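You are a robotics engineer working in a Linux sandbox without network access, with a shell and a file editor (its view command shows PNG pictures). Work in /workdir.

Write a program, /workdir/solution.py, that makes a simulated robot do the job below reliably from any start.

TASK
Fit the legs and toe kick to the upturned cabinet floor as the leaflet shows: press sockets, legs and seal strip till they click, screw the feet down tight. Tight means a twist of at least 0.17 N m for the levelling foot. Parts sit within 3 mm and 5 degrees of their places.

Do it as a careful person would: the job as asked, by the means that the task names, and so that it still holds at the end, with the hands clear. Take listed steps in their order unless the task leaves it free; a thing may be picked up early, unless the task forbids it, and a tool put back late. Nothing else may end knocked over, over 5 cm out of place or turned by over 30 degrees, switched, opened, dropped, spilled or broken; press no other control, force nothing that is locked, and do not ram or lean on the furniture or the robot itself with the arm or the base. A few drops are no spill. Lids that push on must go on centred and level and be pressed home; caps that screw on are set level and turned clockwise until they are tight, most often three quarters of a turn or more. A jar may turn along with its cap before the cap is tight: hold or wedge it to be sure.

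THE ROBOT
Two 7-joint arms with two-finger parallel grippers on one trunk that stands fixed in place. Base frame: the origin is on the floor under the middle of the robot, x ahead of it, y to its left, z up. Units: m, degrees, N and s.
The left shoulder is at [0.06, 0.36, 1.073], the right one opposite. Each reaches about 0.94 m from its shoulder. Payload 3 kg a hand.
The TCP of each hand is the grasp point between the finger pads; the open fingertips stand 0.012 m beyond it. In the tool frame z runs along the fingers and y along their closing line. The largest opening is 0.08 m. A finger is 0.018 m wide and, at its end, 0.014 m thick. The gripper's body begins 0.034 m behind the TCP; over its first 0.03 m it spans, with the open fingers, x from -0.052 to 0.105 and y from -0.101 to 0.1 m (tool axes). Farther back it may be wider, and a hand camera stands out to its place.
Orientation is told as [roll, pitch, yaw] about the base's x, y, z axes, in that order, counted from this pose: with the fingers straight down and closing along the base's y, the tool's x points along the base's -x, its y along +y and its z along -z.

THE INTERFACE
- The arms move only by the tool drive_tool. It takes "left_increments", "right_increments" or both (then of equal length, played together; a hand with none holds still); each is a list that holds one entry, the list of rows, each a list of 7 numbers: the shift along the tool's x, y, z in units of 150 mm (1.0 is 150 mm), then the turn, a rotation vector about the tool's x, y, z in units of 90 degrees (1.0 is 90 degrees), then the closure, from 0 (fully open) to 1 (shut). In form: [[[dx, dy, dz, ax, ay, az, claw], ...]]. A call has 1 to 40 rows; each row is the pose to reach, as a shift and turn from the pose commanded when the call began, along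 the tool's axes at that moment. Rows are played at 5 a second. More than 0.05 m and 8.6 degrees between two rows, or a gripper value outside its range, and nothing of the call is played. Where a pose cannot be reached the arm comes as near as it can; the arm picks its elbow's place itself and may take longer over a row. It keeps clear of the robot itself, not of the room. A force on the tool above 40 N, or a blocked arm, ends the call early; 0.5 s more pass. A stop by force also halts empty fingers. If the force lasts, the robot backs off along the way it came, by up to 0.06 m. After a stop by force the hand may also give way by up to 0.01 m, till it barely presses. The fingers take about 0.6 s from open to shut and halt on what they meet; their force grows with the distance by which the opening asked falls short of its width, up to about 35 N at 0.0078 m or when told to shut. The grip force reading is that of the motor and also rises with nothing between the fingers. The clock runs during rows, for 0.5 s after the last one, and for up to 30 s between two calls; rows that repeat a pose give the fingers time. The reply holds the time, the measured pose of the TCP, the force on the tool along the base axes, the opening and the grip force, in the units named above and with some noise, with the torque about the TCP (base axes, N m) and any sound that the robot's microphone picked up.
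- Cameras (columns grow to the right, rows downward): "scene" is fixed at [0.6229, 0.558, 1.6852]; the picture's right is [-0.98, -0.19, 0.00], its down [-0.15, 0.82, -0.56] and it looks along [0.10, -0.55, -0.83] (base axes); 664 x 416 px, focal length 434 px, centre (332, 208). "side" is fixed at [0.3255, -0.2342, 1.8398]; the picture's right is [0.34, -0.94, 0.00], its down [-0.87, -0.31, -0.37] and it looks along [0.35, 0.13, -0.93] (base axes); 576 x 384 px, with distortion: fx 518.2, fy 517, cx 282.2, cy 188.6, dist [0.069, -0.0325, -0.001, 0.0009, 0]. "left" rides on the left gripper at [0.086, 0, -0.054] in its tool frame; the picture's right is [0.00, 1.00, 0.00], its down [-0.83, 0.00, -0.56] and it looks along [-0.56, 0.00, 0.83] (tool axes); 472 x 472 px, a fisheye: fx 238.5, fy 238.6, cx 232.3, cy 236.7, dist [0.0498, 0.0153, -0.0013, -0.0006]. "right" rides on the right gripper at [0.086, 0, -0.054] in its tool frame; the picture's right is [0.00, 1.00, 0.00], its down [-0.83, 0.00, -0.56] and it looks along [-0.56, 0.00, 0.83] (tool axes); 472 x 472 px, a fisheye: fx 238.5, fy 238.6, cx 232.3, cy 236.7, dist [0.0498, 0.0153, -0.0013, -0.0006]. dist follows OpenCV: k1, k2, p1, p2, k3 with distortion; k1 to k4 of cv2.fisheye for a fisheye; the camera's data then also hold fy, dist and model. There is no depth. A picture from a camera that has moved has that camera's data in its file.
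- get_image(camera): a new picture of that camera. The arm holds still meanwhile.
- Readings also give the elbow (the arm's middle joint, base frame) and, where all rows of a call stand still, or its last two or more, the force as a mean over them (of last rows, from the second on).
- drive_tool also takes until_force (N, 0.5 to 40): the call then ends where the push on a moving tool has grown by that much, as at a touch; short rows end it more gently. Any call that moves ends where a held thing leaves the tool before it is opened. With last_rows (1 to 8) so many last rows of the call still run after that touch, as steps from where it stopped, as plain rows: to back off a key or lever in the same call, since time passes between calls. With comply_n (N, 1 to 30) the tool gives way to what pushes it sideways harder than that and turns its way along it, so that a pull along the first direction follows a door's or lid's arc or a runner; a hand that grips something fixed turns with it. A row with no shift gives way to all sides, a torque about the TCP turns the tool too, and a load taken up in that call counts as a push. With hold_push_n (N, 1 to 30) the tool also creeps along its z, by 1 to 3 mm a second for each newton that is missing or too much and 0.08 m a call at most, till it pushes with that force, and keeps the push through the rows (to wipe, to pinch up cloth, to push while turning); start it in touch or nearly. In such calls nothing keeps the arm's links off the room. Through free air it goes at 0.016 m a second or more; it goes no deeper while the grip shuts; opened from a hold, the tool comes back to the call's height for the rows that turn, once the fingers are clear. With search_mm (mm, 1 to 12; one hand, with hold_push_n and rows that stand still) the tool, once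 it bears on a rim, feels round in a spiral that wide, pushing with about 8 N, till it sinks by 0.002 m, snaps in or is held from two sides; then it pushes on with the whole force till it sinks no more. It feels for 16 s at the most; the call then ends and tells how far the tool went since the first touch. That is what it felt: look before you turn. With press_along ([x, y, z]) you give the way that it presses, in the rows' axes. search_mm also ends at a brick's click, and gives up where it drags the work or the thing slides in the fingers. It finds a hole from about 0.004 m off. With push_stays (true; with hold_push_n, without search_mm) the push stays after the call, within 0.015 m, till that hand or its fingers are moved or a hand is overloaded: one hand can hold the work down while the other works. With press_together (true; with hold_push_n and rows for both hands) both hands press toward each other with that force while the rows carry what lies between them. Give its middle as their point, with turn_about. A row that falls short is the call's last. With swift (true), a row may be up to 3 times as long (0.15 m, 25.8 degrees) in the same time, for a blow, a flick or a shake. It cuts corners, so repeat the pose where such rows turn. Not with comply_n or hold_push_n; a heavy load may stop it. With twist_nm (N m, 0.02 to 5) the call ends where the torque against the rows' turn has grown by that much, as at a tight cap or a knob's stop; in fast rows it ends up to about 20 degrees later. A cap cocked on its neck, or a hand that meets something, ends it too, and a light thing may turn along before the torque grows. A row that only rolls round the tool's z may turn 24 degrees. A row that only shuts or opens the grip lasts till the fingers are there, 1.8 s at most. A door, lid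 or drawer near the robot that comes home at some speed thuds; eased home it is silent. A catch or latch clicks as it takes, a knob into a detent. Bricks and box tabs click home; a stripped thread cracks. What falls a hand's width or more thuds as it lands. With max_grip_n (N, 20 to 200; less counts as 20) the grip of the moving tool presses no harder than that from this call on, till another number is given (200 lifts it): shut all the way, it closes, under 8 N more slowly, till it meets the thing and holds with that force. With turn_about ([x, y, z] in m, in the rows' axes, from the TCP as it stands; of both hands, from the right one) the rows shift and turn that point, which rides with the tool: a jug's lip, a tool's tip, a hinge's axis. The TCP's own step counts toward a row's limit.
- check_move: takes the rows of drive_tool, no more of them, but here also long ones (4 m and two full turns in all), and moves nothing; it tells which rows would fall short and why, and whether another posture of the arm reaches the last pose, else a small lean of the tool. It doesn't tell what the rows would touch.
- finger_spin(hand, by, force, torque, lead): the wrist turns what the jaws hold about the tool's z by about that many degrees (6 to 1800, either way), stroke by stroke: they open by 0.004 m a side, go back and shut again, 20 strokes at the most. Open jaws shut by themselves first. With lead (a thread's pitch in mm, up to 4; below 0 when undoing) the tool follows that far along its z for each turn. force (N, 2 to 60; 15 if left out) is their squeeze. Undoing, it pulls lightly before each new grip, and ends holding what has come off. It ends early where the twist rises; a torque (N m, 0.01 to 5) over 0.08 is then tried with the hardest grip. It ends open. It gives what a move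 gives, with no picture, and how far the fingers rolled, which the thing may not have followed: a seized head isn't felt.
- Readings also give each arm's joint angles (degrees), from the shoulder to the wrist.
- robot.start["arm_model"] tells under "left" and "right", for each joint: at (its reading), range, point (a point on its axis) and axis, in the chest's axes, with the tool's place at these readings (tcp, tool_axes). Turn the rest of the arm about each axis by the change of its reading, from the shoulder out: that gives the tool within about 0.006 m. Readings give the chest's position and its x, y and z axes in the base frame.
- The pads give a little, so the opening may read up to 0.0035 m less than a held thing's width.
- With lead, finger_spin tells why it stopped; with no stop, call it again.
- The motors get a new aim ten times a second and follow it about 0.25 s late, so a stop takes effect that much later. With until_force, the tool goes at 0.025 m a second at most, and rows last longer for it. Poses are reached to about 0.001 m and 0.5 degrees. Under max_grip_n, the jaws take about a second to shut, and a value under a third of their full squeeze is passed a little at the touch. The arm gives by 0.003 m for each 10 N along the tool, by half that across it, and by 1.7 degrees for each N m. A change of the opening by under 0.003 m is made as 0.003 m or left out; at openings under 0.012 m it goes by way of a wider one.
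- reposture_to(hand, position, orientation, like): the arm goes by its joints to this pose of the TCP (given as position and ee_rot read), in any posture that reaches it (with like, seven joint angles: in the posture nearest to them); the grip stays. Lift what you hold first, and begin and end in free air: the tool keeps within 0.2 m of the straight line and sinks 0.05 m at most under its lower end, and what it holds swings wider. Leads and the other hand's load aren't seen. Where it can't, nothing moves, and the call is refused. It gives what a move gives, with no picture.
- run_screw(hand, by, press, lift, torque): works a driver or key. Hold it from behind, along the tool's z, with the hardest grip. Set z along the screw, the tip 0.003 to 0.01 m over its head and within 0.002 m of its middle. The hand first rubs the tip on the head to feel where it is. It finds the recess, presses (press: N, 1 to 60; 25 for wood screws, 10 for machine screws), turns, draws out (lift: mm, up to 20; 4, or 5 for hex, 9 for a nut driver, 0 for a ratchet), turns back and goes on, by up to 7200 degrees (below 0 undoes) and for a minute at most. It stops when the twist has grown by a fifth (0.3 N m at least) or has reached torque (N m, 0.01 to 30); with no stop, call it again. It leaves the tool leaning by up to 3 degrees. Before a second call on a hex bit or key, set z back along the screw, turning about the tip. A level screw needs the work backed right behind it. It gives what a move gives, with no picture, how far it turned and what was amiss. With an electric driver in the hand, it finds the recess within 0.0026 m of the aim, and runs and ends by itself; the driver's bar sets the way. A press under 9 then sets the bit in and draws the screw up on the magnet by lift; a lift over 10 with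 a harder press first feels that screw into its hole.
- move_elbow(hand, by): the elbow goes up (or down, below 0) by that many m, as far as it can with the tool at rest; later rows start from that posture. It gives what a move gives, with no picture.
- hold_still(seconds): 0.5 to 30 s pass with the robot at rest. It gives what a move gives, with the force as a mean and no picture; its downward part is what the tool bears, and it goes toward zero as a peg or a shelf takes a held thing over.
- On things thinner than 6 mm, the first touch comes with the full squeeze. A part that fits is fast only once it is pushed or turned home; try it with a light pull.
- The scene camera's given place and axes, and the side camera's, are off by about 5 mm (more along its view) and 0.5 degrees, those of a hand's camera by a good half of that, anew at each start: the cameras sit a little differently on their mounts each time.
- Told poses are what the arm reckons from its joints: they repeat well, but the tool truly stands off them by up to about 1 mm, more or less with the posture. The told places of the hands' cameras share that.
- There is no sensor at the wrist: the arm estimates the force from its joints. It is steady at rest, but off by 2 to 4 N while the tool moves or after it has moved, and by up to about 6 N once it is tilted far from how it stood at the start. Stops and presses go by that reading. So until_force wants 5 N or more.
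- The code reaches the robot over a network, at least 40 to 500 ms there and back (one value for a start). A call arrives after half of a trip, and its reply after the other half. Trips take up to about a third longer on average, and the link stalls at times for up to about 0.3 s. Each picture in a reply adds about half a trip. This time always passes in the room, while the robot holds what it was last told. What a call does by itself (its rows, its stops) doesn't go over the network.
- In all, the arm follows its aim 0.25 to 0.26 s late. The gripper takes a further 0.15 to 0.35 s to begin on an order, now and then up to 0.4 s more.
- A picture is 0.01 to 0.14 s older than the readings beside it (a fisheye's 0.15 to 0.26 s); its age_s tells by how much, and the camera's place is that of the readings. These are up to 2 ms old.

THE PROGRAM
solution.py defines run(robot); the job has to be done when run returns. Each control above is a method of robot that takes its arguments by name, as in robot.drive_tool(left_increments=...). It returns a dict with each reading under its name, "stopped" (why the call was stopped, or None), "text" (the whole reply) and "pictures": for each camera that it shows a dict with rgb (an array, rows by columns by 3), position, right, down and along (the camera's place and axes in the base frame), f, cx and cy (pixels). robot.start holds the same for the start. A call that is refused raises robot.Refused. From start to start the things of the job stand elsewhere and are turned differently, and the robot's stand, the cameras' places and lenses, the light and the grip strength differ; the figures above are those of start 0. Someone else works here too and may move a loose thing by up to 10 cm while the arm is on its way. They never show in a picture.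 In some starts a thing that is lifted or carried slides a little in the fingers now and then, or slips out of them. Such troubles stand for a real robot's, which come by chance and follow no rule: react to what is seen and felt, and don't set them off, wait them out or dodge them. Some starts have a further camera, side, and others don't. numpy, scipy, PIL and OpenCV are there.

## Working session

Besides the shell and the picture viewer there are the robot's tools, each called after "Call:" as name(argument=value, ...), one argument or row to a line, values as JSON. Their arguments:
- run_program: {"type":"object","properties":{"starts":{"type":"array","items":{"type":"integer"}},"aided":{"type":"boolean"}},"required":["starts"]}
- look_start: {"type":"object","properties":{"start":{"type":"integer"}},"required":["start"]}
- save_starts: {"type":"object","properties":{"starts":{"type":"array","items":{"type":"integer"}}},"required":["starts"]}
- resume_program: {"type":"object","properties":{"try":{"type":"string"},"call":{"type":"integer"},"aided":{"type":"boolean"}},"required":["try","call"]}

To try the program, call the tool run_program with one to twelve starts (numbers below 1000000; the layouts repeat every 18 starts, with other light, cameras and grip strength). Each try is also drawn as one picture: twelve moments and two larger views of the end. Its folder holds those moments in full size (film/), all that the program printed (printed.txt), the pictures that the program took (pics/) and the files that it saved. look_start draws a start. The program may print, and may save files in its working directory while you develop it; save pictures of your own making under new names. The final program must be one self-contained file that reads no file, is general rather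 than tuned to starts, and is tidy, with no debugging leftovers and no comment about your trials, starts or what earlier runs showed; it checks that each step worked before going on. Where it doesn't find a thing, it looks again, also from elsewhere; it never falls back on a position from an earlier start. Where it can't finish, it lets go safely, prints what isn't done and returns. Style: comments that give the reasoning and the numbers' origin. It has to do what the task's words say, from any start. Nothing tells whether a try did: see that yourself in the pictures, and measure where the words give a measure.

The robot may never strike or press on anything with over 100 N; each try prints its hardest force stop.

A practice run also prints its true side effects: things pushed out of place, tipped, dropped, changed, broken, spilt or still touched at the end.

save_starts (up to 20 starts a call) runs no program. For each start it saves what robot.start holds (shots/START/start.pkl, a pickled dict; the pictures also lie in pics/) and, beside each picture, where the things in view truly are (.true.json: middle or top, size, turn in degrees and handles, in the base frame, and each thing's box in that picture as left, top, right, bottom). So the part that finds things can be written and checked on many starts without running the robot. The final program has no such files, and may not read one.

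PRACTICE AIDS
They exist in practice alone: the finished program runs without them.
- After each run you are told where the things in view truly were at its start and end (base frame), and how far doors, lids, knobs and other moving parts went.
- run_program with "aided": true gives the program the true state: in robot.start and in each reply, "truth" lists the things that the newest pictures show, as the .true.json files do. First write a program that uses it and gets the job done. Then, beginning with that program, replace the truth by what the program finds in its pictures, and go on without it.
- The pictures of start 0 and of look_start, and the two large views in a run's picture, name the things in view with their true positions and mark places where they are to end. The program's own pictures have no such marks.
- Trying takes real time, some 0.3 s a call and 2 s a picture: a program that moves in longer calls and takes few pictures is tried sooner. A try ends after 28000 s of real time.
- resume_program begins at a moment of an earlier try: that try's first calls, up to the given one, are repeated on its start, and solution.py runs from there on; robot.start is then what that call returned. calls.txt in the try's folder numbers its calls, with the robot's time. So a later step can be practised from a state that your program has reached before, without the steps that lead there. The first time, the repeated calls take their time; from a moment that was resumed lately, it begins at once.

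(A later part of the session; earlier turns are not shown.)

```bash
cd /workdir/dev; cat src/50_world.py; cat st.py t21.py; cat debug.py; cat build.sh resume.sh B; ls src
```

```text
# ---------------------------------------------------------------------------------------------
# What stands where, and which hand poses that leaves free. Costs count in degrees of tilt.
# ---------------------------------------------------------------------------------------------
HOVER = 0.06            # a hand comes to a part from this far back along its fingers
PLAY = 14 * MM          # the jaws open this much wider than the part
LEAST_ROOM = 3 * MM
STEEPEST_PUSH = 22      # the arm gives unevenly, so a more tilted hand would push sideways


@dataclasses.dataclass(eq=False)
class Grasp:
    arm: Arm
    thing: Thing
    held: Thing         # the same in the tool frame
    cost: float = 0.0
    square: bool = True     # else the shutting jaws will shove or turn the part

    @property
    def pose(self):
        return self.thing.pose @ inverse(self.held.pose)

    @property
    def opening(self):
        return self.thing.kind.width * MM + PLAY if self.square else OPEN


def is_upright(thing):
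    return thing.pose[2, 2] > 0.95


def hand(pose, opening):
    return Thing(hand_solids(round(opening / MM)), pose)


def from_above(kind, yaw, pitch):
    """The part in the tool frame, gripped at its handle by a hand that is turned so."""
    return kind.at(inverse(shift(kind.handle * MM * Z) @ tool(yaw, pitch) @ shift(-PAD * Z)))


def headings(thing):
    """The yaws at which the jaws close squarely on a resting part."""
    if thing.kind in (BOARD, STRIP):
        return bearing(thing.pose[:, 0]) + np.array([0, 180])
    if abs(thing.pose[2, 2]) > 0.95:
        return bearing(thing.pose[:, 0]) + np.arange(0, 360, 15)
    return bearing(thing.pose[:, 2]) + np.array([0, 180])


def feasible(arm, thing, points, angles, offsets, costs, square):
    """Grasps from arrays of points on the part, the tool's yaw, pitch and roll, and the pads'
    offsets from the points. Only those that the arm reaches are kept, 3000 at the most."""
    poses = np.tile(DOWN, (len(angles), 1, 1))
    poses[:, :3, :3] = Rotation.from_euler('ZYX', angles, degrees=True).as_matrix() @ DOWN[:3, :3]
    poses[:, :3, 3] = points + np.einsum('nij,nj->ni', poses[:, :3, :3], offsets - PAD * Z)
    # The fingertips must stay off the ground, and off a socket's plate: the hand may go higher.
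    floor = thing.heights()[0] + (20 * MM if thing.kind is SOCKET and is_upright(thing) else 2 * MM)
    aside = (thing.kind.width * MM + PLAY if square else OPEN) / 2 + 14 * MM
    lifts = np.maximum(floor - poses[:, 2] @ [0, 0, FINGERTIP, 1] + abs(poses[:, 2, :2]) @ [9 * MM, aside], 0)
    poses[:, 2, 3] += lifts
    for i in np.flatnonzero((lifts < 6 * MM) & (arm.stretch(poses) < FULL_STRETCH))[:3000]:
        cost = costs[i] + arm.strain(poses[i]) + lifts[i] / MM
        if cost < np.inf:
            yield Grasp(arm, thing, thing.at(inverse(poses[i]) @ thing.pose), cost, square)


def square_grasps(arm, thing):
    """The ways to take a resting part without disturbing it."""
    lying_leg = thing.kind is LEG and not is_upright(thing)
    # A leg is taken near its plain end, which leaves room for the other hand.
    point = apply(thing.pose, (16 if lying_leg else thing.kind.handle) * MM * Z)
    angles = np.array(list(itertools.product(headings(thing), range(-40, 41, 5),
                                             (0, -10, 10) if lying_leg else (0,))))
    if thing.kind is STRIP:     # 40 mm off its middle: the camera then sees an end, and so any slide
        point = point + 0.04 * np.array([spin(Z, yaw)[:3, 0] for yaw in angles[:, 0]])
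    return feasible(arm, thing, point, angles, 0 * angles, abs(angles) @ [0, 1, 2], True)


def awkward_grasps(arm, thing):
    """Ways to get a far or cramped part out of its corner: anywhere along it, askew, with the
    edges of the pads, or off centre between wide open jaws. Too many for a grid, so sampled."""
    middle, run, most_skew = thing.kind.handle * Z, 0 * Z, 8
    if thing.kind is LEG and not is_upright(thing):
        middle, run, most_skew = 31 * Z, 26 * Z, 55
    elif thing.kind in (BOARD, STRIP):
        run = 70 * X
    random, count = np.random.default_rng(0), 300000
    points = apply(thing.pose, (middle + random.uniform(-1, 1, (count, 1)) * run) * MM)
    angles = random.uniform(-1, 1, (count, 3)) * [most_skew, 50, 13]
    offsets = random.uniform(-1, 1, (count, 3)) * [5, OPEN / MM / 2 - thing.kind.width / 2 - 3, 4]
    costs = abs(angles) @ [1, 0.3, 1] + abs(offsets) @ [2, 1, 2]
    angles[:, 0] += random.choice(headings(thing), count)
    return feasible(arm, thing, points, angles, offsets * MM, costs, False)


class World:
    def __init__(self, bench, leaflet):
        self.bench, self.leaflet = bench, leaflet
        self.clutter = np.empty((0, 3))
        self.loose = []
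        self.fitted = {}        # (kind, station): the part, posed in the panel's frame
        self.done = set()       # those of them that are also home and tight

    @property
    def panel(self):
        return self.bench.panel

    def assembly(self, keys=None):
        return [part.at(self.panel @ part.pose) for key, part in self.fitted.items()
                if keys is None or key in keys]

    def fixtures(self):
        return [Thing(PANEL, self.panel), self.leaflet] + self.assembly()

    def lacking(self, kind):
        """How many parts of the kind are neither fitted nor known to lie somewhere."""
        return kind.count - [t.kind for t in self.loose + list(self.fitted.values())].count(kind)

    def seat(self, kind, station):
        """Where the part belongs. Toe kick and strip have no station."""
        if station is not None:
            return self.panel @ shift(STATIONS[station] + kind.seat * MM * Z)
        in_front = STATIONS[2:].mean(0) - CLIP_Y * MM * X
        return self.panel @ shift(in_front + kind.seat * MM * Z) @ spin(Z, -90)

    def note_fitted(self, kind, station, proud=0.0):
        pose = inverse(self.panel) @ raised(self.seat(kind, station), proud)
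        self.fitted[kind, station] = kind.at(pose)

    def review(self, views):
        """Measures anew the loose parts that the views show well; forgets those that are gone."""
        for thing in list(self.loose):
            others = [other for other in self.loose + self.fixtures() if other is not thing]
            clear = [view for view in views if norm(view.eye - thing.centre) < 0.33
                     and view.shows(thing.core(), others).mean() > 0.7]
            if clear:
                measured, support = judge(clear, thing, others)
                thing.pose = measured.pose
                if support < 0.5:
                    self.loose.remove(thing)

    def cloud(self, without=None):
        """Points on everything that a hand could meet. The panel's lie 3 mm low, so that a part
        or a fingertip may come down on it."""
        parts = [thing for thing in self.loose + self.assembly() if thing is not without]
        return np.concatenate([self.clutter, self.leaflet.skin(8 * MM),
                               Thing(PANEL + CORNER_BLOCKS, raised(self.panel, -3 * MM)).skin(8 * MM)]
                              + [thing.skin(5 * MM) for thing in parts])

    def room(self, poses, opening, cloud, held=None, enough=0.012, least=LEAST_ROOM):
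        """The least distance of the hand, and of what it holds, from anything, up to `enough`."""
        solids = hand_solids(round(opening / MM))
        whole, body = Thing(solids, np.eye(4)), Thing(solids[4:], np.eye(4))
        for pose in poses:
            corners = apply(pose, body.corners)
            # One wall stands at the bench's back edge, another 0.1 m beyond its right edge.
            enough = min(enough, corners[:, 2].min() - self.bench.height - 5 * MM,
                         self.bench.high[0] - corners[:, 0].max(),
                         corners[:, 1].min() - self.bench.low[1] + 0.1)
            enough = whole.at(pose).gap(cloud, enough)
            if held:
                enough = held.at(pose @ held.pose).gap(cloud, enough)
            if enough < least:
                break
        return enough

    def crowding(self, pose, opening, cloud):
        """A cost for coming to the pose along the fingers and leaving upward; infinite if blocked."""
        way = [backed(pose, d) for d in (0, 0.015, 0.035, HOVER)] + [raised(pose, h) for h in (0.025, 0.05)]
        room = self.room(way, opening, cloud)
        return np.inf if room < LEAST_ROOM else 3 * (0.012 - room) / MM

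    def hindrance(self, grasp, cloud):
        """The same for a grasp, whose hand must also clear the part itself."""
        own = hand(grasp.pose, grasp.opening).gap(grasp.thing.skin(3 * MM), 0.01)
        if own < (0.5 if grasp.square else 2.5) * MM:
            return np.inf
        return self.crowding(grasp.pose, grasp.opening, cloud)

    def seating(self, arm, held, station, cloud=None):
        """The cost and the tool's pose for fitting the held part, and for a foot the degrees that
        it can be turned from there. Without a cloud, a quick lower bound that ignores obstacles."""
        kind, seat = held.kind, self.seat(held.kind, station)
        tilt = angle(held.pose[:3, 2], -Z)
        if tilt > (STEEPEST_PUSH if kind is not FOOT else 37):
            return np.inf, None, 0
        if cloud is None and not kind.period:
            return tilt, None, 0
        options = []
        for turn in range(0, -360, -(kind.period or 15)):       # clockwise
            pose = seat @ spin(Z, turn) @ inverse(held.pose)
            cost = tilt + arm.strain(pose) + arm.strain(raised(pose, 0.05))
            if cloud is not None and cost < np.inf:
                cost += self.crowding(pose, kind.width * MM + PLAY, cloud)
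            options.append((cost, pose, 0))
        if kind is FOOT:
            free = [cost < np.inf for cost, _, _ in options] * 2 + [False]
            spans = [15 * (min(free.index(False, i) - i, 19) - 1) for i in range(len(options))]
            options = [(tilt + cost / 5 + 2000 / span if span >= 30 else np.inf, pose, span)
                       for (cost, pose, _), span in zip(options, spans)]
        return min(options, key=lambda option: option[0])

    def passing(self, giver, taker, held, station, cloud):
        """The cost of handing the part over in the air, the giver's pose, and the taker's grasp."""
        kind, opening = held.kind, held.kind.width * MM + PLAY
        if held.pose[0, 2] > 0.5:       # the giver's camera is in the way
            return np.inf, None, None
        givers = hand(np.eye(4), opening).skin(6 * MM)
        # The taker's jaws close the same way as the giver's, or across them.
        yaws = bearing(held.pose[1, :3]) + np.arange(0, 360, 90)
        best = np.inf, None, None
        for pitch, yaw in itertools.product(sorted(range(-25, 26, 5), key=abs), yaws):
            taken = from_above(kind, yaw, pitch)
            relative = held.pose @ inverse(taken.pose)
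            if abs(pitch) > best[0] or min(hand(backed(relative, d), opening).gap(givers, 0.01)
                                           for d in (0, 0.03, HOVER)) < 5 * MM:
                continue
            # The hands meet from left and right, leaning alike.
            across, up = unit(Z - relative[:3, 2]) * -giver.side, unit(-Z - relative[:3, 2])
            frame = np.eye(4)
            frame[:3, :3] = [np.cross(across, up), across, up]
            for height in (0.13, 0.155, 0.18):
                meeting = place(self.panel) + [0, 0.06 * giver.side, height]
                pose = shift(meeting - apply(frame, held.centre)) @ frame
                takes = [backed(pose @ relative, d) for d in (0, HOVER)]
                cost = giver.strain(pose) + taker.strain(takes[0])
                if cost < best[0] and self.room([pose, backed(pose, HOVER), *takes], opening, cloud) > 0.01:
                    cost += self.seating(taker, taken, station, cloud)[0]
                    if cost < best[0]:
                        best = cost, pose, Grasp(taker, held.at(pose @ held.pose), taken)
                    break
        return best

    def spots(self, kind, near):
        """Flat, roomy places to lay a part on, the nearest to a point first."""
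        radius = 0.045
        points = grid(self.bench.low, self.bench.high, self.bench.height, 0.02).reshape(-1, 3)
        points = points[self.bench.holds(points, radius + 0.02)]
        on_panel = self.bench.on_panel(points, -radius)
        on_panel &= norm(points[:, None, :2] - apply(self.panel, STATIONS)[:, :2]).min(1) > 0.065
        points[on_panel, 2] = self.panel[2, 3]
        points = points[(on_panel & (kind is SOCKET)) | ~self.bench.on_panel(points, radius + 0.02)]
        cloud = self.cloud()
        standing = cloud[~self.bench.on_panel(cloud, 0.02) | (cloud[:, 2] > self.panel[2, 3])]
        room = cKDTree(standing[:, :2]).query(points[:, :2])[0]
        cost = norm((points - near)[:, :2]) + 3 * np.maximum(0.08 - room, 0)
        return [points[i] for i in np.argsort(cost) if room[i] > radius + 0.01]

    def layings(self, arm, held, spot, cloud):
        """Tool poses that set the held part down at the spot in its usual way, easiest first."""
        on_end = held.kind is LEG and held.pose[2, 2] < -0.7
        rest = held.kind.resting(int(on_end), spot[0], spot[1], 0, spot[2]).pose
        if held.kind is LEG and not on_end:     # rolled till the fingers point down most
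            rest = rest @ spin(Z, bearing(-rest[2, :3]) - bearing(held.pose[2, :3]))
        poses = [spin(Z, yaw, spot) @ rest @ inverse(held.pose) for yaw in range(0, 360, 15)]
        for pose in sorted(poses, key=arm.strain):
            laid = held.at(pose @ held.pose)
            if (pose[2, 2] < -0.6 and arm.strain(pose) < 20 and laid.gap(cloud, 0.01) > 2 * MM
                    and self.bench.holds(apply(laid.pose, laid.corners)).all()
                    and self.crowding(pose, min(arm.opening + PLAY, OPEN), cloud) < np.inf):
                yield pose
from tw import *
class FakeRobot:
    Refused=RuntimeError
    def __init__(s):
        s.start={'chest position':[0,0,1.0731]}
        for n in ('left','right'): s.start.update({n+'_position':np.array([0.6,0.56 if n=='left' else -0.43,1.02]),n+'_ee_rot':[0,0,0],n+'_opening':0.08})
def load_job(run,call):
    d=pickle.load(open(glob.glob(f'../runs/{run}*/s{call}.pkl')[0],'rb')); job=Job(FakeRobot())
    th=lambda t: t and KN[t[0]].at(t[1])
    b=Bench.__new__(Bench); vars(b).update(d['bench']); w=job.world=World(b,Thing(LEAFLET,d['leaflet']))
    w.clutter=d['clutter']; w.loose=[th(t) for t in d['loose']]; w.fitted={(KN[k],st):KN[k].at(p) for (k,st),p in d['fitted'].items()}
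    w.done={(KN[k],st) for k,st in d['done']}
    for a,e in zip(job.arms,d['arms']):
        vars(a).update(e); a.held=th(e['held'])
        a.readings[a.name+'_position']=place(a.aim)+a.drift; a.readings[a.name+'_ee_rot']=Rotation.from_matrix(a.aim[:3,:3]@DOWN[:3,:3]).as_euler('xyz',degrees=True); a.readings[a.name+'_opening']=a.pinch if a.held else (1-a.closure)*OPEN
    job.active=getattr(job,d['active']); return job
def pp(T):
    l,y=lean_and_yaw(T); return f"{place(T)*1000} lean {l[:2]} yaw {y:.1f}"
from st import *
job=load_job('026_start0',433); w=job.world; foot=w.fitted.pop((FOOT,0)); cloud=w.cloud()
for arm in job.arms:
    for pitch in range(-30,31,5):
        c,p,s=w.seating(arm,from_above(FOOT,0,pitch),0,cloud); print(arm.name,pitch,round(c,1),s,p is not None and pp(p))
print(place(w.leaflet.pose),bearing(w.leaflet.pose[:,0]))


# ======================= development only =======================
import pickle, time, traceback, sys, os
np.set_printoptions(precision=2, suppress=True, linewidth=200)
_LOG = open('log.txt', 'w', buffering=1); _S = {'call': 0, 'pic': 0, 'job': None, 'truth': None, 't': 0, 'depth': 0}
def log(*a): print(f"[{_S['call']:4d} {_S['t']:6.1f}]", *a, file=_LOG)
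_print = print
def print(*a, **k):
    _print(*a, **k)
    if 'file' not in k: log('PRINT', *a)
def _pp(T):
    l, y = lean_and_yaw(T); return f"{place(T)*1000} lean {l[:2]} yaw {y:.1f}"
class _Robot:
    def __init__(s, r): s.r = r; s.start = r.start; s.Refused = r.Refused
    def __getattr__(s, name):
        def f(**k):
            r = getattr(s.r, name)(**k); _S['call'] += 1; _S['t'] = r.get('time_s', _S['t'])
            if r.get('truth'): _S['truth'] = r['truth']
            h = 'left' if 'left_increments' in k or k.get('hand') == 'left' else 'right'
            if name != 'get_image' and h + '_position' in r:
                n = len(k[h + '_increments'][0]) if h + '_increments' in k else 0
                o = {a: b for a, b in k.items() if 'increments' not in a and a != 'press_along'}
                extra = {a: b for a, b in r.items() if not a.startswith(('left', 'right', 'chest', 'time', 'text', 'stopped', 'pictures', 'truth'))}
                log('    .', h[0], name if name != 'drive_tool' else n, o or '', np.array(r[h + '_position']) * 1000, r[h + '_ee_rot'], 'F', r[h + '_force'], 'T', r[h + '_wrist_torque'], 'o', r[h + '_opening'], r[h + '_finger_force'], 'J', np.array(r[h + '_joint angles']).round().astype(int), 'Ey', round(r[h + '_elbow'][1], 2), 'sw', round(np.degrees(np.arcsin(np.prod(np.sin(np.radians(r[h + '_joint angles'][1:3])))))), extra or '', ('STOP ' + r['stopped'][:110]) if r['stopped'] else '')
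            return r
        return f
_look = Arm.look
def _newlook(self):
    v = _look(self); picture = self.readings['pictures'][self.name]; v.n = _S['pic']; _S['pic'] += 1
    w = _S['job'].world
    th = lambda t: (t.kind.name, t.pose)
    pickle.dump(dict(pic={k: x for k, x in picture.items()}, mount=self.mount, pose=self.pose, opening=self.opening, drift=self.drift, truth=_S['truth'], held=self.held and th(self.held), name=self.name, call=_S['call'],
                     loose=w and [th(t) for t in w.loose], fitted=w and [th(t) for t in w.assembly()], panel=w and w.panel), open(f'v{v.n:03d}.pkl', 'wb'))
    note = ''
    for a in _S['job'].arms:
        if a.held and _S['truth']:
            L = a.load; c = [t for t in _S['truth'] if t['name'].split()[-1] in L.kind.name + ' board' and norm(np.array(t['centre']) - L.centre) < 0.04 and ('board' not in t['name'] or L.kind is BOARD)]
            if c:
                t = min(c, key=lambda t: norm(np.array(t['centre']) - L.centre)); e = (np.array(t['centre']) - L.centre) @ a.pose[:3, :3] * 1000
                note += f" HELD {a.name[0]} {L.kind.name} err(tool) {e.round(1)} tilt {t['tilt']} vs {angle(L.pose[:3,2], Z):.0f} yaw {wrap(t['yaw'] - bearing(L.pose[:,0]), 90):.0f}"
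    log('  look', v.n, self.name, note); return v
Arm.look = _newlook
_fit = Fit.__init__
def _newfit(self, views, things, doubt, axes, *a, **k):
    _fit(self, views, things, doubt, axes, *a, **k)
    who = sys._getframe(1).f_code.co_name
    if who not in ("fit_resting", "find_leaflet", "fitted"):
        log('  fit', who, [v.n for v in views], len(things), 'step', self.step * [1e3, 1e3, 1e3, 1, 1, 1], 'spread', self.spread * [1e3, 1e3, 1e3, 1, 1, 1], f'seen {self.seen:.2f} sup {self.support:.2f}')
Fit.__init__ = _newfit
def _short(x):
    if isinstance(x, Arm): return x.name
    if isinstance(x, Kind): return x.name
    if isinstance(x, Grasp): return f'Grasp({x.arm.name} {x.thing.kind.name} {x.thing.centre*1000} {_pp(x.pose)} cost {x.cost:.0f})'
    if isinstance(x, np.ndarray) and x.shape == (4, 4): return _pp(x)
    if isinstance(x, (int, float, str, type(None))): return str(x)
    if isinstance(x, Thing): return f'{x.kind and x.kind.name}@{x.centre*1000}'
    return type(x).__name__
def _trace(cls, name, after=None):
    f = getattr(cls, name)
    def g(self, *a, **k):
        t = time.process_time(); log('>', name, *map(_short, a))
        r = f(self, *a, **k); dt = time.process_time() - t
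        if r is not None or after or dt > 3: log('<', name, _short(r), f'{dt:.1f}s', after(self, *a) if after else '')
        return r
    setattr(cls, name, g)
def _dump(job, *a):
    w = job.world
    pickle.dump(dict(low=w.bench.low, high=w.bench.high, panel=w.panel, leaflet=w.leaflet.pose, clutter=w.clutter, loose=[(t.kind.name, t.pose) for t in w.loose], mounts=[a.mount for a in job.arms], drift=job.left.drift), open('world.pkl', 'wb'))
    return f'panel {place(w.panel)*1000} {bearing(w.panel[:,0]):.2f} drift {job.left.drift*1000} bench {w.bench.low} {w.bench.high} clutter {len(w.clutter)} ' + ' | '.join(_short(t) for t in w.loose)
for _n in TRACE: 
    if hasattr(Job, _n): _trace(Job, _n, {'set_up': _dump, 'set_on': lambda j, arm, *a: f'z {arm.pose[2,3]*1000:.1f}'}.get(_n))
_fh = fit_held
def fit_held(view, load, tool, others=()):
    r, s = _fh(view, load, tool, others)
    log('  hold', view.n, load.kind.name, 'moved', ((r.centre - load.centre) @ tool[:3, :3] * 1000).round(1), f'{angle(r.pose[:3,2], load.pose[:3,2]):.1f} sup {s:.2f}'); return r, s
_adopt = Job.adopt
def _newadopt(self, found):
    log('  found', ' | '.join(f'{_short(t)} {s:.2f}' for t, s in found.items())); _adopt(self, found)
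Job.adopt = _newadopt
_stroke = Job.stroke
def _newstroke(self, arm, station, span):
    p, t = _stroke(self, arm, station, span); log(f'  stroke {span} proud {p*1000:.1f} twist {t:.2f}'); return p, t
Job.stroke = _newstroke
_K = {k.name: k for k in KINDS}
def _state(job):
    w = job.world; th = lambda t: t and (t.kind.name, t.pose)
    return dict(bench=dict(vars(w.bench)), leaflet=w.leaflet.pose, clutter=w.clutter, loose=[th(t) for t in w.loose], fitted={(k.name, st): t.pose for (k, st), t in w.fitted.items()},
                arms=[dict(mount=a.mount, drift=a.drift, held=th(a.held), pinch=a.pinch, aim=a.aim, closure=a.closure) for a in job.arms], done=[(k.name, st) for k, st in w.done], active=job.active.name, unseen=job.unseen, pic=_S['pic'], call=_S['call'])
def _restore(job, d):
    th = lambda t: t and _K[t[0]].at(t[1])
    b = Bench.__new__(Bench); vars(b).update(d['bench']); w = job.world = World(b, Thing(LEAFLET, d['leaflet']))
    w.clutter = d['clutter']; w.loose = [th(t) for t in d['loose']]; w.fitted = {(_K[k], st): _K[k].at(p) for (k, st), p in d['fitted'].items()}
    for a, e in zip(job.arms, d['arms']): vars(a).update(e); a.held = th(e['held'])
    w.done = {(_K[k], st) for k, st in d['done']}; job.active = getattr(job, d['active']); job.unseen = d['unseen']; _S['pic'] = d['pic']; _S['call'] = d['call']
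_advance = Job.advance
def _newadvance(self, kind, station):
    pickle.dump(_state(self), open(f"s{_S['call']}.pkl", 'wb')); log('ADVANCE', kind.name, station); return _advance(self, kind, station)
Job.advance = _newadvance
_init = Job.__init__
def _newinit(self, robot): _S['job'] = self; _init(self, robot)
Job.__init__ = _newinit
_run = run
def run(robot):
    t = time.process_time()
    try: _run(_Robot(robot))
    except Exception:
        log(traceback.format_exc()); _print(traceback.format_exc()[-600:])
    log('END cpu', time.process_time() - t)
#!/bin/bash
cd /workdir/dev
if [ "$1" = final ]; then cat src/*.py > ../solution.py
else (cat src/*.py; echo; echo "TRACE='set_up survey choose_grasp take hand_over lay_down install set_on screw_down press_home back_off right_up'.split()"; cat debug.py; [ -n "$1" ] && cat "$1") > ../solution.py; fi
python3 -m py_compile ../solution.py && wc -l ../solution.py
#!/bin/bash
# resume.sh 025_start4 CALL [extra.py] : builds a solution that restores the job's state at that call
cd /workdir/dev
python3 - "$1" "$2" > /tmp/resume_extra.py <<'PY'
import sys,glob,base64,zlib
d=open(glob.glob(f'/workdir/runs/{sys.argv[1]}*/s{sys.argv[2]}.pkl')[0],'rb').read()
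print("import base64,zlib\nJob.set_up=lambda job:_restore(job,pickle.loads(zlib.decompress(base64.b64decode(%r))))"%base64.b64encode(zlib.compress(d)).decode())
PY
[ -n "$3" ] && cat "$3" >> /tmp/resume_extra.py
./build.sh /tmp/resume_extra.py
#!/bin/bash
# brief log
./L "$@" | grep -v "ADVANCE\|> choose\|> take\|> install\|> set_on\|sight_seat\|press_home\|back_off\|set_up" | sed 's/  */ /g' | cut -c1-${W:-170}
10_geometry.py
20_parts.py
30_vision.py
35_search.py
40_arm.py
50_world.py
60_job.py
```

```bash
cd /workdir/dev; cat src/30_vision.py src/35_search.py
```

```text
# ---------------------------------------------------------------------------------------------
# Seeing. Parts are found by colour and then measured by fitting their outlines to the edges.
# ---------------------------------------------------------------------------------------------
CAMERA = shift([0.086, 0, -0.054]) @ spin(Y, -34.2) @ spin(Z, 90)      # in the tool frame, as told


def sample(image, pixels):
    shape = pixels.shape[:-1] + image.shape[2:]
    if pixels.size == 0:
        return np.zeros(shape)
    flat = pixels.reshape(-1, pixels.shape[-2] if pixels.ndim > 2 else 1, 2)
    return cv2.remap(image, flat.astype(np.float32), None, cv2.INTER_LINEAR).reshape(shape)


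def ramp(values, zero, one):
    return np.clip((values - zero) / (one - zero), 0, 1)


class View:
    """One picture of a hand's fisheye camera. `mount` corrects how that sits on the tool."""

    def __init__(self, picture, mount, tool, opening):
        self.told = tool @ CAMERA
        self.remount(mount)
        self.focal = np.array([picture['f'], picture['fy']])
        self.middle = np.array([picture['cx'], picture['cy']])
        self.lens = np.r_[picture['dist'][::-1], 1]
        self.rgb = np.asarray(picture['rgb'], np.float32)
        # The body and the fingers hide things; the camera's own housing does not.
        self.hand = Thing(hand_solids(round(opening / MM))[:5], tool)
        red, green, blue = cv2.split(cv2.GaussianBlur(self.rgb, (0, 0), 0.8))
        bright = (red + green + blue) / 3
        warm = np.log((red + 2) / (blue + 8))       # the unequal offsets make black count as cold
        tint = np.log((green + 6) ** 2 / (red + 6) / (blue + 6)) / 2
        # Colours count from the brown bench's, which takes out exposure and cast. Then white and
        # grey have a warmth of -0.45 or less, and the green toe kick alone has a tint above 0.
        brown = (red > 1.22 * blue) & (tint > 0.05) & (bright > 12)
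        if brown.sum() < 300:
            brown = warm >= np.percentile(warm, 99.8)
        self.bright = bright / max(np.median(bright[brown]), 1)
        self.warm = warm - np.median(warm[brown])
        self.green = ramp(tint - np.median(tint[brown]), 0, 0.06) * ramp(self.warm, -0.12, -0.27)
        tone = np.log(cv2.GaussianBlur(self.rgb, (0, 0), 0.6) + 12)
        self.tone = np.dstack([tone, 1.5 * (tone[..., 0] - tone[..., 2])])

    def remount(self, mount):
        self.pose = self.told @ nudge(mount)
        self.eye = place(self.pose)

    def pixels(self, points):
        ray = (points - self.eye) @ self.pose[:3, :3]
        off = np.hypot(ray[..., 0], ray[..., 1]) + 1e-12
        theta = np.arctan2(off, ray[..., 2])
        scale = theta * np.polyval(self.lens, np.minimum(theta, 1.5) ** 2) / off
        return ray[..., :2] * scale[..., None] * self.focal + self.middle

    def shows(self, points, others=()):
        """Which points lie inside the picture's circle and are hidden by nothing."""
        pixels = self.pixels(points)
        size = np.array(self.bright.shape[::-1])
        seen = ((pixels > 4) & (pixels < size - 5)).all(-1)
        seen &= norm((pixels - self.middle) / self.focal) < 1.06
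        seen &= self.hand.entry(self.eye, points, 1.2 * MM) > 1
        for other in others:
            seen &= other.entry(self.eye, points, 1.5 * MM) > 1
        return seen

    def onto(self, points, height):
        """Where the rays through the points meet a level plane."""
        rays = points - self.eye
        return self.eye + rays * ((height - self.eye[2]) / np.minimum(rays[..., 2:], -1e-3))


def grid(low, high, height, pitch):
    x, y = np.meshgrid(np.arange(low[0], high[0], pitch), np.arange(low[1], high[1], pitch),
                       indexing='ij')
    return np.dstack([x, y, np.full_like(x, height)])


def find_holes(view, middle, half):
    """The middles of round dark spots of a peg hole's size (9.4 mm) on a level plane."""
    pitch = 0.5 * MM
    points = grid(middle - half, middle + half, middle[2], pitch)
    flat = sample(view.rgb, view.pixels(points)).mean(2)
    surround = cv2.morphologyEx(cv2.GaussianBlur(flat, (0, 0), 1.5), cv2.MORPH_CLOSE,
                                cv2.getStructuringElement(cv2.MORPH_ELLIPSE, (33, 33)))
    dark = 1 - flat / (surround + 1)
    _, labels, stats, _ = cv2.connectedComponentsWithStats((dark > 0.4).astype(np.uint8))
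    holes = []
    for label, (left, top, width, height, area) in enumerate(stats):
        if 13 <= min(width, height) and max(width, height) <= 24 and area > 0.62 * width * height:
            near = np.s_[max(top - 3, 0):top + height + 3, max(left - 3, 0):left + width + 3]
            weight = ramp(dark[near], 0.2, 0.6)
            weight *= cv2.dilate((labels[near] == label).astype(np.uint8), np.ones((5, 5)))
            holes.append(np.tensordot(weight, points[near], 2) / weight.sum())
    holes = np.reshape(holes, (-1, 3))
    return holes[view.shows(holes)]


def pair_holes(holes, panel, within):
    """The holes that belong to the panel's pattern, and their numbers in it."""
    apart = norm(holes[:, None, :2] - apply(panel, HOLES)[:, :2])
    known = apart.min(1) < within
    return holes[known], apart.argmin(1)[known]


def match_panel(holes):
    """The pose of the panel, front toward the robot, that explains most holes, and how many."""
    best = None, 0
    for hole, mine, yaw in itertools.product(holes, HOLES, range(-30, 31, 2)):
        panel = shift(hole) @ spin(Z, yaw) @ shift(-mine)
        count = len(set(pair_holes(holes, panel, 6 * MM)[1]))
        if count > best[1]:
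            best = panel, count
    return best


def calibrate(views, panel, height=None):
    """The camera's mount and the panel's pose that together explain the holes in all views."""
    sightings = []
    for view in views:
        holes, numbers = pair_holes(find_holes(view, place(panel), 0.17), panel, 13 * MM)
        sightings.append((view, view.pixels(holes), HOLES[numbers]))

    def moved(x):
        rise = x[8] if height is None else height - panel[2, 3]
        return shift([x[6], x[7], rise]) @ panel @ spin(Z, x[9])

    def misfit(x):
        errors = []
        for view, pixels, holes in sightings:
            view.remount(x[:6])
            errors.append(view.pixels(apply(moved(x), holes)) - pixels)
        return np.concatenate(errors).ravel()

    if sum(len(pixels) >= 8 for _, pixels, _ in sightings) < 3:
        return None
    best = least_squares(misfit, np.zeros(10), x_scale=[MM] * 3 + [0.2] * 3 + [MM] * 3 + [0.2],
                         loss='soft_l1', f_scale=0.3)
    return (best.x[:6], moved(best.x)) if np.median(abs(misfit(best.x))) < 0.3 else None


def edge_offsets(view, things, others, window):
    """For points on the things' outlines: how far off (pixels) the picture has its edge."""
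    rims = []
    for thing in things:
        spacing = max(norm(thing.centre - view.eye) / view.focal[0] * 3, thing.radius / 40)
        points, out = thing.outline(view.eye, spacing)
        seen = view.shows(points, [other for other in (*things, *others) if other is not thing])
        rims.append((points[seen], out[seen], len(points)))
    points, out = (np.concatenate([rim[i] for rim in rims]) for i in (0, 1))
    pixels = view.pixels(points)
    lens = np.stack([view.pixels(points + 1e-5 * axis) - pixels for axis in (X, Y, Z)], -1) / 1e-5
    along = np.einsum('nij,nj->ni', lens, np.cross(out, unit(points - view.eye)))
    normal = unit(along[:, ::-1] * [1, -1])
    rate = np.einsum('ni,nij->nj', normal, lens)        # pixels along the normal per metre moved
    reach = np.maximum(window * norm(rate), 1.5)[:, None]
    steps = np.arange(-14, 14.1, 0.5)
    profile = sample(view.tone, pixels[:, None] + steps[:, None] * normal[:, None])
    slope = norm(profile[:, 2:] - profile[:, :-2])
    steps = steps[1:-1]
    peak = (slope[:, 1:-1] >= slope[:, :-2]) & (slope[:, 1:-1] > slope[:, 2:])
    # Glints and shadows make edges too; the step from a part to the brown bench counts extra.
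    warming = np.clip(profile[:, 4:, 3] - profile[:, :-4, 3], 0, 0.6)
    near = np.maximum(1 - (steps[1:-1] / reach / 1.3) ** 2, 0)
    merit = (np.minimum(slope[:, 1:-1], 0.5) + warming) * peak * near
    best = merit.argmax(1) + 1
    before, top, after = (slope[np.arange(len(best)), best + i] for i in (-1, 0, 1))
    offset = steps[best] + 0.25 * (before - after) / np.minimum(before - 2 * top + after, -1e-6)
    weight = ramp(top, 0.06, 0.2) * (merit.max(1, initial=0) > 0)
    return points, rate, offset, weight, sum(rim[2] for rim in rims)


class Fit:
    """Moves a rigid group of things till their outlines lie on the edges in the views.

    `doubt` says how far (three shifts, three turns, in the pose `axes`) they may be off.
    """

    def __init__(self, views, things, doubt, axes, others=(), windows=(5, 4, 3, 2, 1.2, 0.8)):
        doubt, step = np.asarray(doubt, float), np.zeros(6)
        for window in windows:
            self.motion = axes @ nudge(step) @ inverse(axes)
            now = [thing.at(self.motion @ thing.pose) for thing in things]
            found = [edge_offsets(view, now, others, window * MM) for view in views]
            points, rate, offset, weight = (np.concatenate(c) for c in list(zip(*found))[:4])
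            lever = np.cross(points - place(axes), rate)
            slopes = np.c_[rate @ axes[:3, :3], np.radians(lever @ axes[:3, :3])] * doubt
            so_far = np.divide(step, doubt, out=np.zeros(6), where=doubt > 0)
            change = np.zeros(6)
            scale = np.maximum(window * MM * norm(rate), 1.0)
            for tighten in (1, 0.6, 0.4, 0.3):
                # Neighbouring points err together, so each counts as good to a pixel only.
                trust = weight / (1 + ((offset - slopes @ change) / (scale * tighten)) ** 2) ** 2
                normal = slopes.T @ (slopes * trust[:, None]) + np.eye(6)
                change = np.linalg.solve(normal, slopes.T @ (trust * offset) - so_far)
            step = step + change * doubt
        self.step = step
        self.motion = axes @ nudge(step) @ inverse(axes)
        self.spread = np.sqrt(np.diag(np.linalg.inv(normal))) * doubt
        # The share of the outline that is in sight, and the share of that which lies on an edge
        # to within a pixel or, close up, the 0.35 mm to which the shapes are known.
        self.seen = len(points) / sum(count for *_, count in found)
        close = abs(offset - slopes @ change) < np.maximum(0.35 * MM * norm(rate), 1.0)
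        self.support = (weight * close).sum() / max(len(points), 1)


def fit_resting(views, thing, others, doubt=10 * MM):
    """Measures a thing that rests on something level: it can only slide and turn."""
    upright_round = thing.kind and thing.kind.period == 0 and abs(thing.pose[2, 2]) > 0.9
    fit = Fit(views, [thing], [doubt, doubt, 0, 0, 0, 0 if upright_round else 15],
              shift(thing.centre), others)
    return thing.at(fit.motion @ thing.pose), fit


def fit_held(view, load, tool, others=()):
    """Measures a part in the fingers of the hand at `tool`, and tells the support for that.

    The jaws leave it three ways to slip: along them, across them, and swivelling between the pads.
    One picture hardly tells its distance, so it is taken to sit about as before unless such a slip
    fits clearly better.
    """
    roll = 2 if load.kind is SOCKET else 0.3        # a socket may also turn on its round collar
    # The other hand's camera is off by what the two arms disagree: a millimetre or two.
    loose = 1 if apart(view.hand.pose, tool)[0] < MM else 4

    def fitted(slip, doubt, windows):
        guess = load.at(tool @ nudge(slip) @ inverse(tool) @ load.pose)
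        fit = Fit([view], [guess], np.multiply(doubt, [MM, MM, MM, 1, 1, 1]), tool, others, windows)
        return guess.at(fit.motion @ guess.pose), fit.support

    best = fitted(np.zeros(6), np.multiply([0.5, 0.5, 0.4, 0.3, 0.4, roll], loose),
                  (3, 2, 1.2, 0.8) if loose > 1 else (1.5, 1.2, 0.8))
    if best[1] < 0.65:
        swivel = 12 if load.radius < 0.1 else 3
        slips = [fitted(np.array([across * MM, 0, down * MM, 0, turn, 0]),
                        [2.5, 0.5 * loose, 2.5, 0.3 * loose, swivel / 2, roll * loose], (3, 2, 1.2, 0.8))
                 for across, down, turn in itertools.product((0, 5, -5), (0, 5, 10, -5), (0, swivel, -swivel))]
        slipped = max(slips, key=lambda entry: entry[1])
        if slipped[1] > max(best[1] + 0.25, 0.7):
            best = slipped
    return best


class Bench:
    """The bench top: its height, its front, back and right edges, and the panel lying on it."""

    def __init__(self, panel, views):
        self.panel, self.height = panel, panel[2, 3] - 18 * MM
        points = grid(place(panel) - 0.7, place(panel) + 0.7, self.height, 5 * MM)
        brown = np.any([(sample(view.warm, view.pixels(points)) > -0.17) & view.shows(points)
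                        for view in views], axis=0).astype(np.uint8)
        brown = cv2.morphologyEx(brown, cv2.MORPH_OPEN, np.ones((5, 5)))    # drops the floor's print
        rows, columns = (np.flatnonzero(count > 0.25 * count.max())
                         for count in (brown.sum(1), brown.sum(0)))
        self.low, self.high = points[rows[0], columns[0], :2], points[rows[-1], columns[-1], :2]

    def on_panel(self, points, margin=0.0):
        local = apply(inverse(self.panel), points)[..., :2]
        return (abs(local) < PANEL[0].corners.max(0)[:2] + margin).all(-1)

    def holds(self, points, margin=0.0):
        return ((points[..., :2] > self.low + margin) & (points[..., :2] < self.high - margin)).all(-1)

    def bears(self, thing):
        """Whether the thing lies over the top that its height suggests: panel or bench."""
        if thing.heights()[0] > self.height + 9 * MM:
            return self.on_panel(thing.centre)
        return self.holds(thing.centre, -0.01) and not self.on_panel(thing.centre)

    def foreground(self, view, points, warmth=-0.22):
        """+1 where a thing (colder than that) hides the bench or the panel, -1 where none does,
        0 if unknown."""
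        pixels = view.pixels(points)
        warm, bright = sample(view.warm, pixels), sample(view.bright, pixels)
        seen = view.shows(points) & self.holds(view.onto(points, self.height))
        thing = ramp(warm, warmth + 0.1, warmth - 0.1)
        over = seen & self.on_panel(view.onto(points, self.panel[2, 3]))
        if over.sum() > 100:    # the panel is white: things on it are darker or bluer
            darker = ramp(bright / np.percentile(bright[over], 70), 0.55, 0.35)
            bluer = ramp(warm - np.median(warm[over]), -0.10, -0.18)
            thing = np.where(over, np.maximum(darker, bluer), thing)
        return (2 * thing - 1) * seen


def candidates(view, model, area, bench):
    """Rough poses at which the model's silhouette is filled and the band round it is not."""
    long = model.radius > 0.1
    pitch, step = (3.5 * MM, 3) if long else (2 * MM, 15)
    tile = 40       # cells; a silhouette changes little within a tile
    half = int(model.radius * 1.45 / pitch) + 8
    level = model.centre[2]
    points = grid(area[0] - half * pitch, area[1] + (half + tile) * pitch, level, pitch)
    if model.kind is BOARD:
        images = [(2 * sample(view.green, view.pixels(points)) - 1) * view.shows(points)]
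    else:   # a deep shadow is as cold as a grey part, but a black part in it is colder still
        images = [bench.foreground(view, points, warmth) for warmth in (-0.22, -0.75)]
    images = np.array(images, np.float32)
    period = 180 if long else (model.kind.period or step) if abs(model.pose[2, 2]) > 0.9 else 360
    band = cv2.getStructuringElement(cv2.MORPH_ELLIPSE, (7, 7))
    cells = np.indices((2 * half + 1, 2 * half + 1)).transpose(1, 2, 0)
    found = []
    for i, j in itertools.product(*(range(0, int(n) + 1, tile) for n in (area[1] - area[0]) / pitch)):
        patches = images[:, i:i + tile + 2 * half, j:j + tile + 2 * half]
        if (patches[0, half - 6:6 - half, half - 6:6 - half] > 0.5).sum() < 20:
            continue
        middle = points[i + half + tile // 2, j + half + tile // 2] * [1, 1, 0]
        scores, poses = [], []
        for yaw in range(0, period, step):
            poses.append(shift(middle) @ spin(Z, yaw) @ model.pose)
            inside = np.zeros(cells.shape[:2], np.uint8)
            for solid in model.solids[:2]:
                flat = (view.onto(apply(poses[-1], solid.corners), level) - middle) / pitch + half
                hull = cv2.convexHull((flat[:, 1::-1] * 8).round().astype(np.int32))
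                cv2.fillConvexPoly(inside, hull, 1, shift=3)
            around, inside = cv2.dilate(inside, band) - inside, cv2.erode(inside, band[2:5, 2:5])
            if long and inside.any():   # only the ends tell where it lies along its length
                along = abs((cells - cells[inside > 0].mean(0)) @ spin(Z, yaw)[:2, 0])
                ends = 1 + 4 * (along > along[inside > 0].max() - 3)
                inside, around = inside * ends, around * ends
            template = inside / max(inside.sum(), 1) - 0.7 * around / max(around.sum(), 1)
            scores.append(np.max([cv2.matchTemplate(patch, template.astype(np.float32), cv2.TM_CCORR)
                                  for patch in patches], axis=0))
        best, turn = np.max(scores, 0), np.argmax(scores, 0)
        for a, b in zip(*np.nonzero((best >= cv2.dilate(best, np.ones((11, 11)))) & (best > 0.9))):
            offset = np.array([a - tile // 2, b - tile // 2, 0]) * pitch
            found.append((best[a, b], model.at(shift(offset) @ poses[turn[a, b]])))
    kept = []
    for _, thing in sorted(found, key=lambda entry: -entry[0]):
        if all(norm(thing.centre - other.centre) > 0.015 for other in kept):
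            kept.append(thing)
    return kept


def lookalikes(thing):
    """The thing, and the same turned end for end where a silhouette hardly tells them apart."""
    if thing.kind not in (LEG, BOARD):
        return [thing]
    middle = apply(thing.pose, thing.solids[0].centre if thing.kind is BOARD else thing.local_centre)
    return [thing, thing.at(spin(Z, 180, middle) @ thing.pose)]


def shade_fits(view, thing, others):
    """Whether the thing's pixels have its kind's colour: not the bench's, and black or grey."""
    core = thing.core()
    core = core[view.shows(core, others)]
    if len(core) < 10:
        return False
    share = np.median(sample(view.bright, view.pixels(core)))
    green, warm = sample(view.green, view.pixels(core)).mean(), sample(view.warm, view.pixels(core))
    return (thing.kind.shade[0] <= share <= thing.kind.shade[1]
            and np.percentile(warm, 70) < -0.22 and (thing.kind is not LEG or np.median(warm) < -0.53)
            and (green > 0.5) == (thing.kind is BOARD))


def judge(views, thing, others):
    """The thing as the best view measures it, and how well the views bear it out (0 to 1)."""
    fits = []
    for view in views:
        if view.shows(apply(thing.pose, thing.solids[0].corners), others).mean() > 0.2:
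            fitted, fit = fit_resting([view], thing, others)
            if fit.seen > 0.4:
                pinned = fit.spread[:2].max() < 1.5 * MM    # a long part's end is among the edges
                # A glint can spoil the colour in one view, so a wrong colour only counts against.
                support = fit.support * (1 if shade_fits(view, fitted, others) else 0.65)
                fits.append((fit.seen ** 3 / norm(thing.centre - view.eye) ** 2, pinned, support, fitted))
    if not any(pinned for _, pinned, _, _ in fits):
        return thing, 0.0
    weights, pinned, supports, things = zip(*fits)
    best = np.argmax(np.prod([weights, pinned, supports], axis=0))
    return things[best], np.average(supports, weights=weights)


def overlap(a, b):
    """Whether the two would fill the same space."""
    return (norm(a.centre - b.centre) < a.radius + b.radius
            and min(a.gap(b.core(), 0), b.gap(a.core(), 0)) < -MM)


def find_parts(views, models, area, bench, known):
    """All things like the models within the area (two corners) that are not among the known,
    each with its support."""
    found = {}
    # Tall things first, since they hide the others.
    for group in ([m for m in models if m.kind is BOARD], [m for m in models if m.kind is not BOARD]):
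        before, rough = [*known, *found], []
        for model, view in itertools.product(group, views):
            free = [thing for thing in candidates(view, model, area, bench)
                    if bench.bears(thing) and shade_fits(view, thing, before)
                    and not any(overlap(thing, other) for other in before)]
            for thing in free[:3 if model.radius > 0.1 else 8]:
                rough += lookalikes(fit_resting([view], thing, before)[0])
        judged = [judge(views, thing, before) for thing in rough]
        for thing, support in sorted(judged, key=lambda entry: -entry[1]):
            if support > 0.55 and not any(overlap(thing, other) for other in (*known, *found)):
                found[thing] = support
    return found


def find_leaflet(views, bench):
    """The leaflet's stand, from the white patch that it makes on the bench behind the panel."""
    best, best_support = None, -1
    for behind, aside in itertools.product((0.14, 0.16, 0.18), np.arange(-0.06, 0.121, 0.02)):
        stand = Thing(LEAFLET, bench.panel @ shift([behind, aside, -18 * MM]))
        fit = Fit(views, [stand], [0.02, 0.02, 0, 0, 0, 1], shift(stand.centre), windows=(12, 8, 4, 3))
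        if fit.support > best_support:
            best, best_support = stand.at(fit.motion @ stand.pose), fit.support
    return best


def find_clutter(views, bench, known):
    """Points filling whatever else stands on the bench: no view sees bare bench through them."""
    levels, below = [], True
    for height in (8, 16, 30, 45, 60):
        points = grid(bench.low, bench.high, bench.height + height * MM, 6 * MM)
        votes = np.array([bench.foreground(view, points) for view in views])
        for view, vote in zip(views, votes):
            for thing in known:
                hidden = vote > 0
                vote[hidden] = np.where(thing.entry(view.eye, points[hidden], 8 * MM) < 9, -1, 1)
        filled = below & (votes >= 0).all(0) & ((votes > 0).sum(0) >= 2)
        below = cv2.morphologyEx(filled.astype(np.uint8), cv2.MORPH_OPEN, np.ones((2, 2))) > 0
        levels.append(points[below])
        if height >= 30:    # thin, shiny tops drop out of the vote: allow for 25 mm more
            levels.append(points[below] + 25 * MM * Z)
    return np.concatenate(levels)
```

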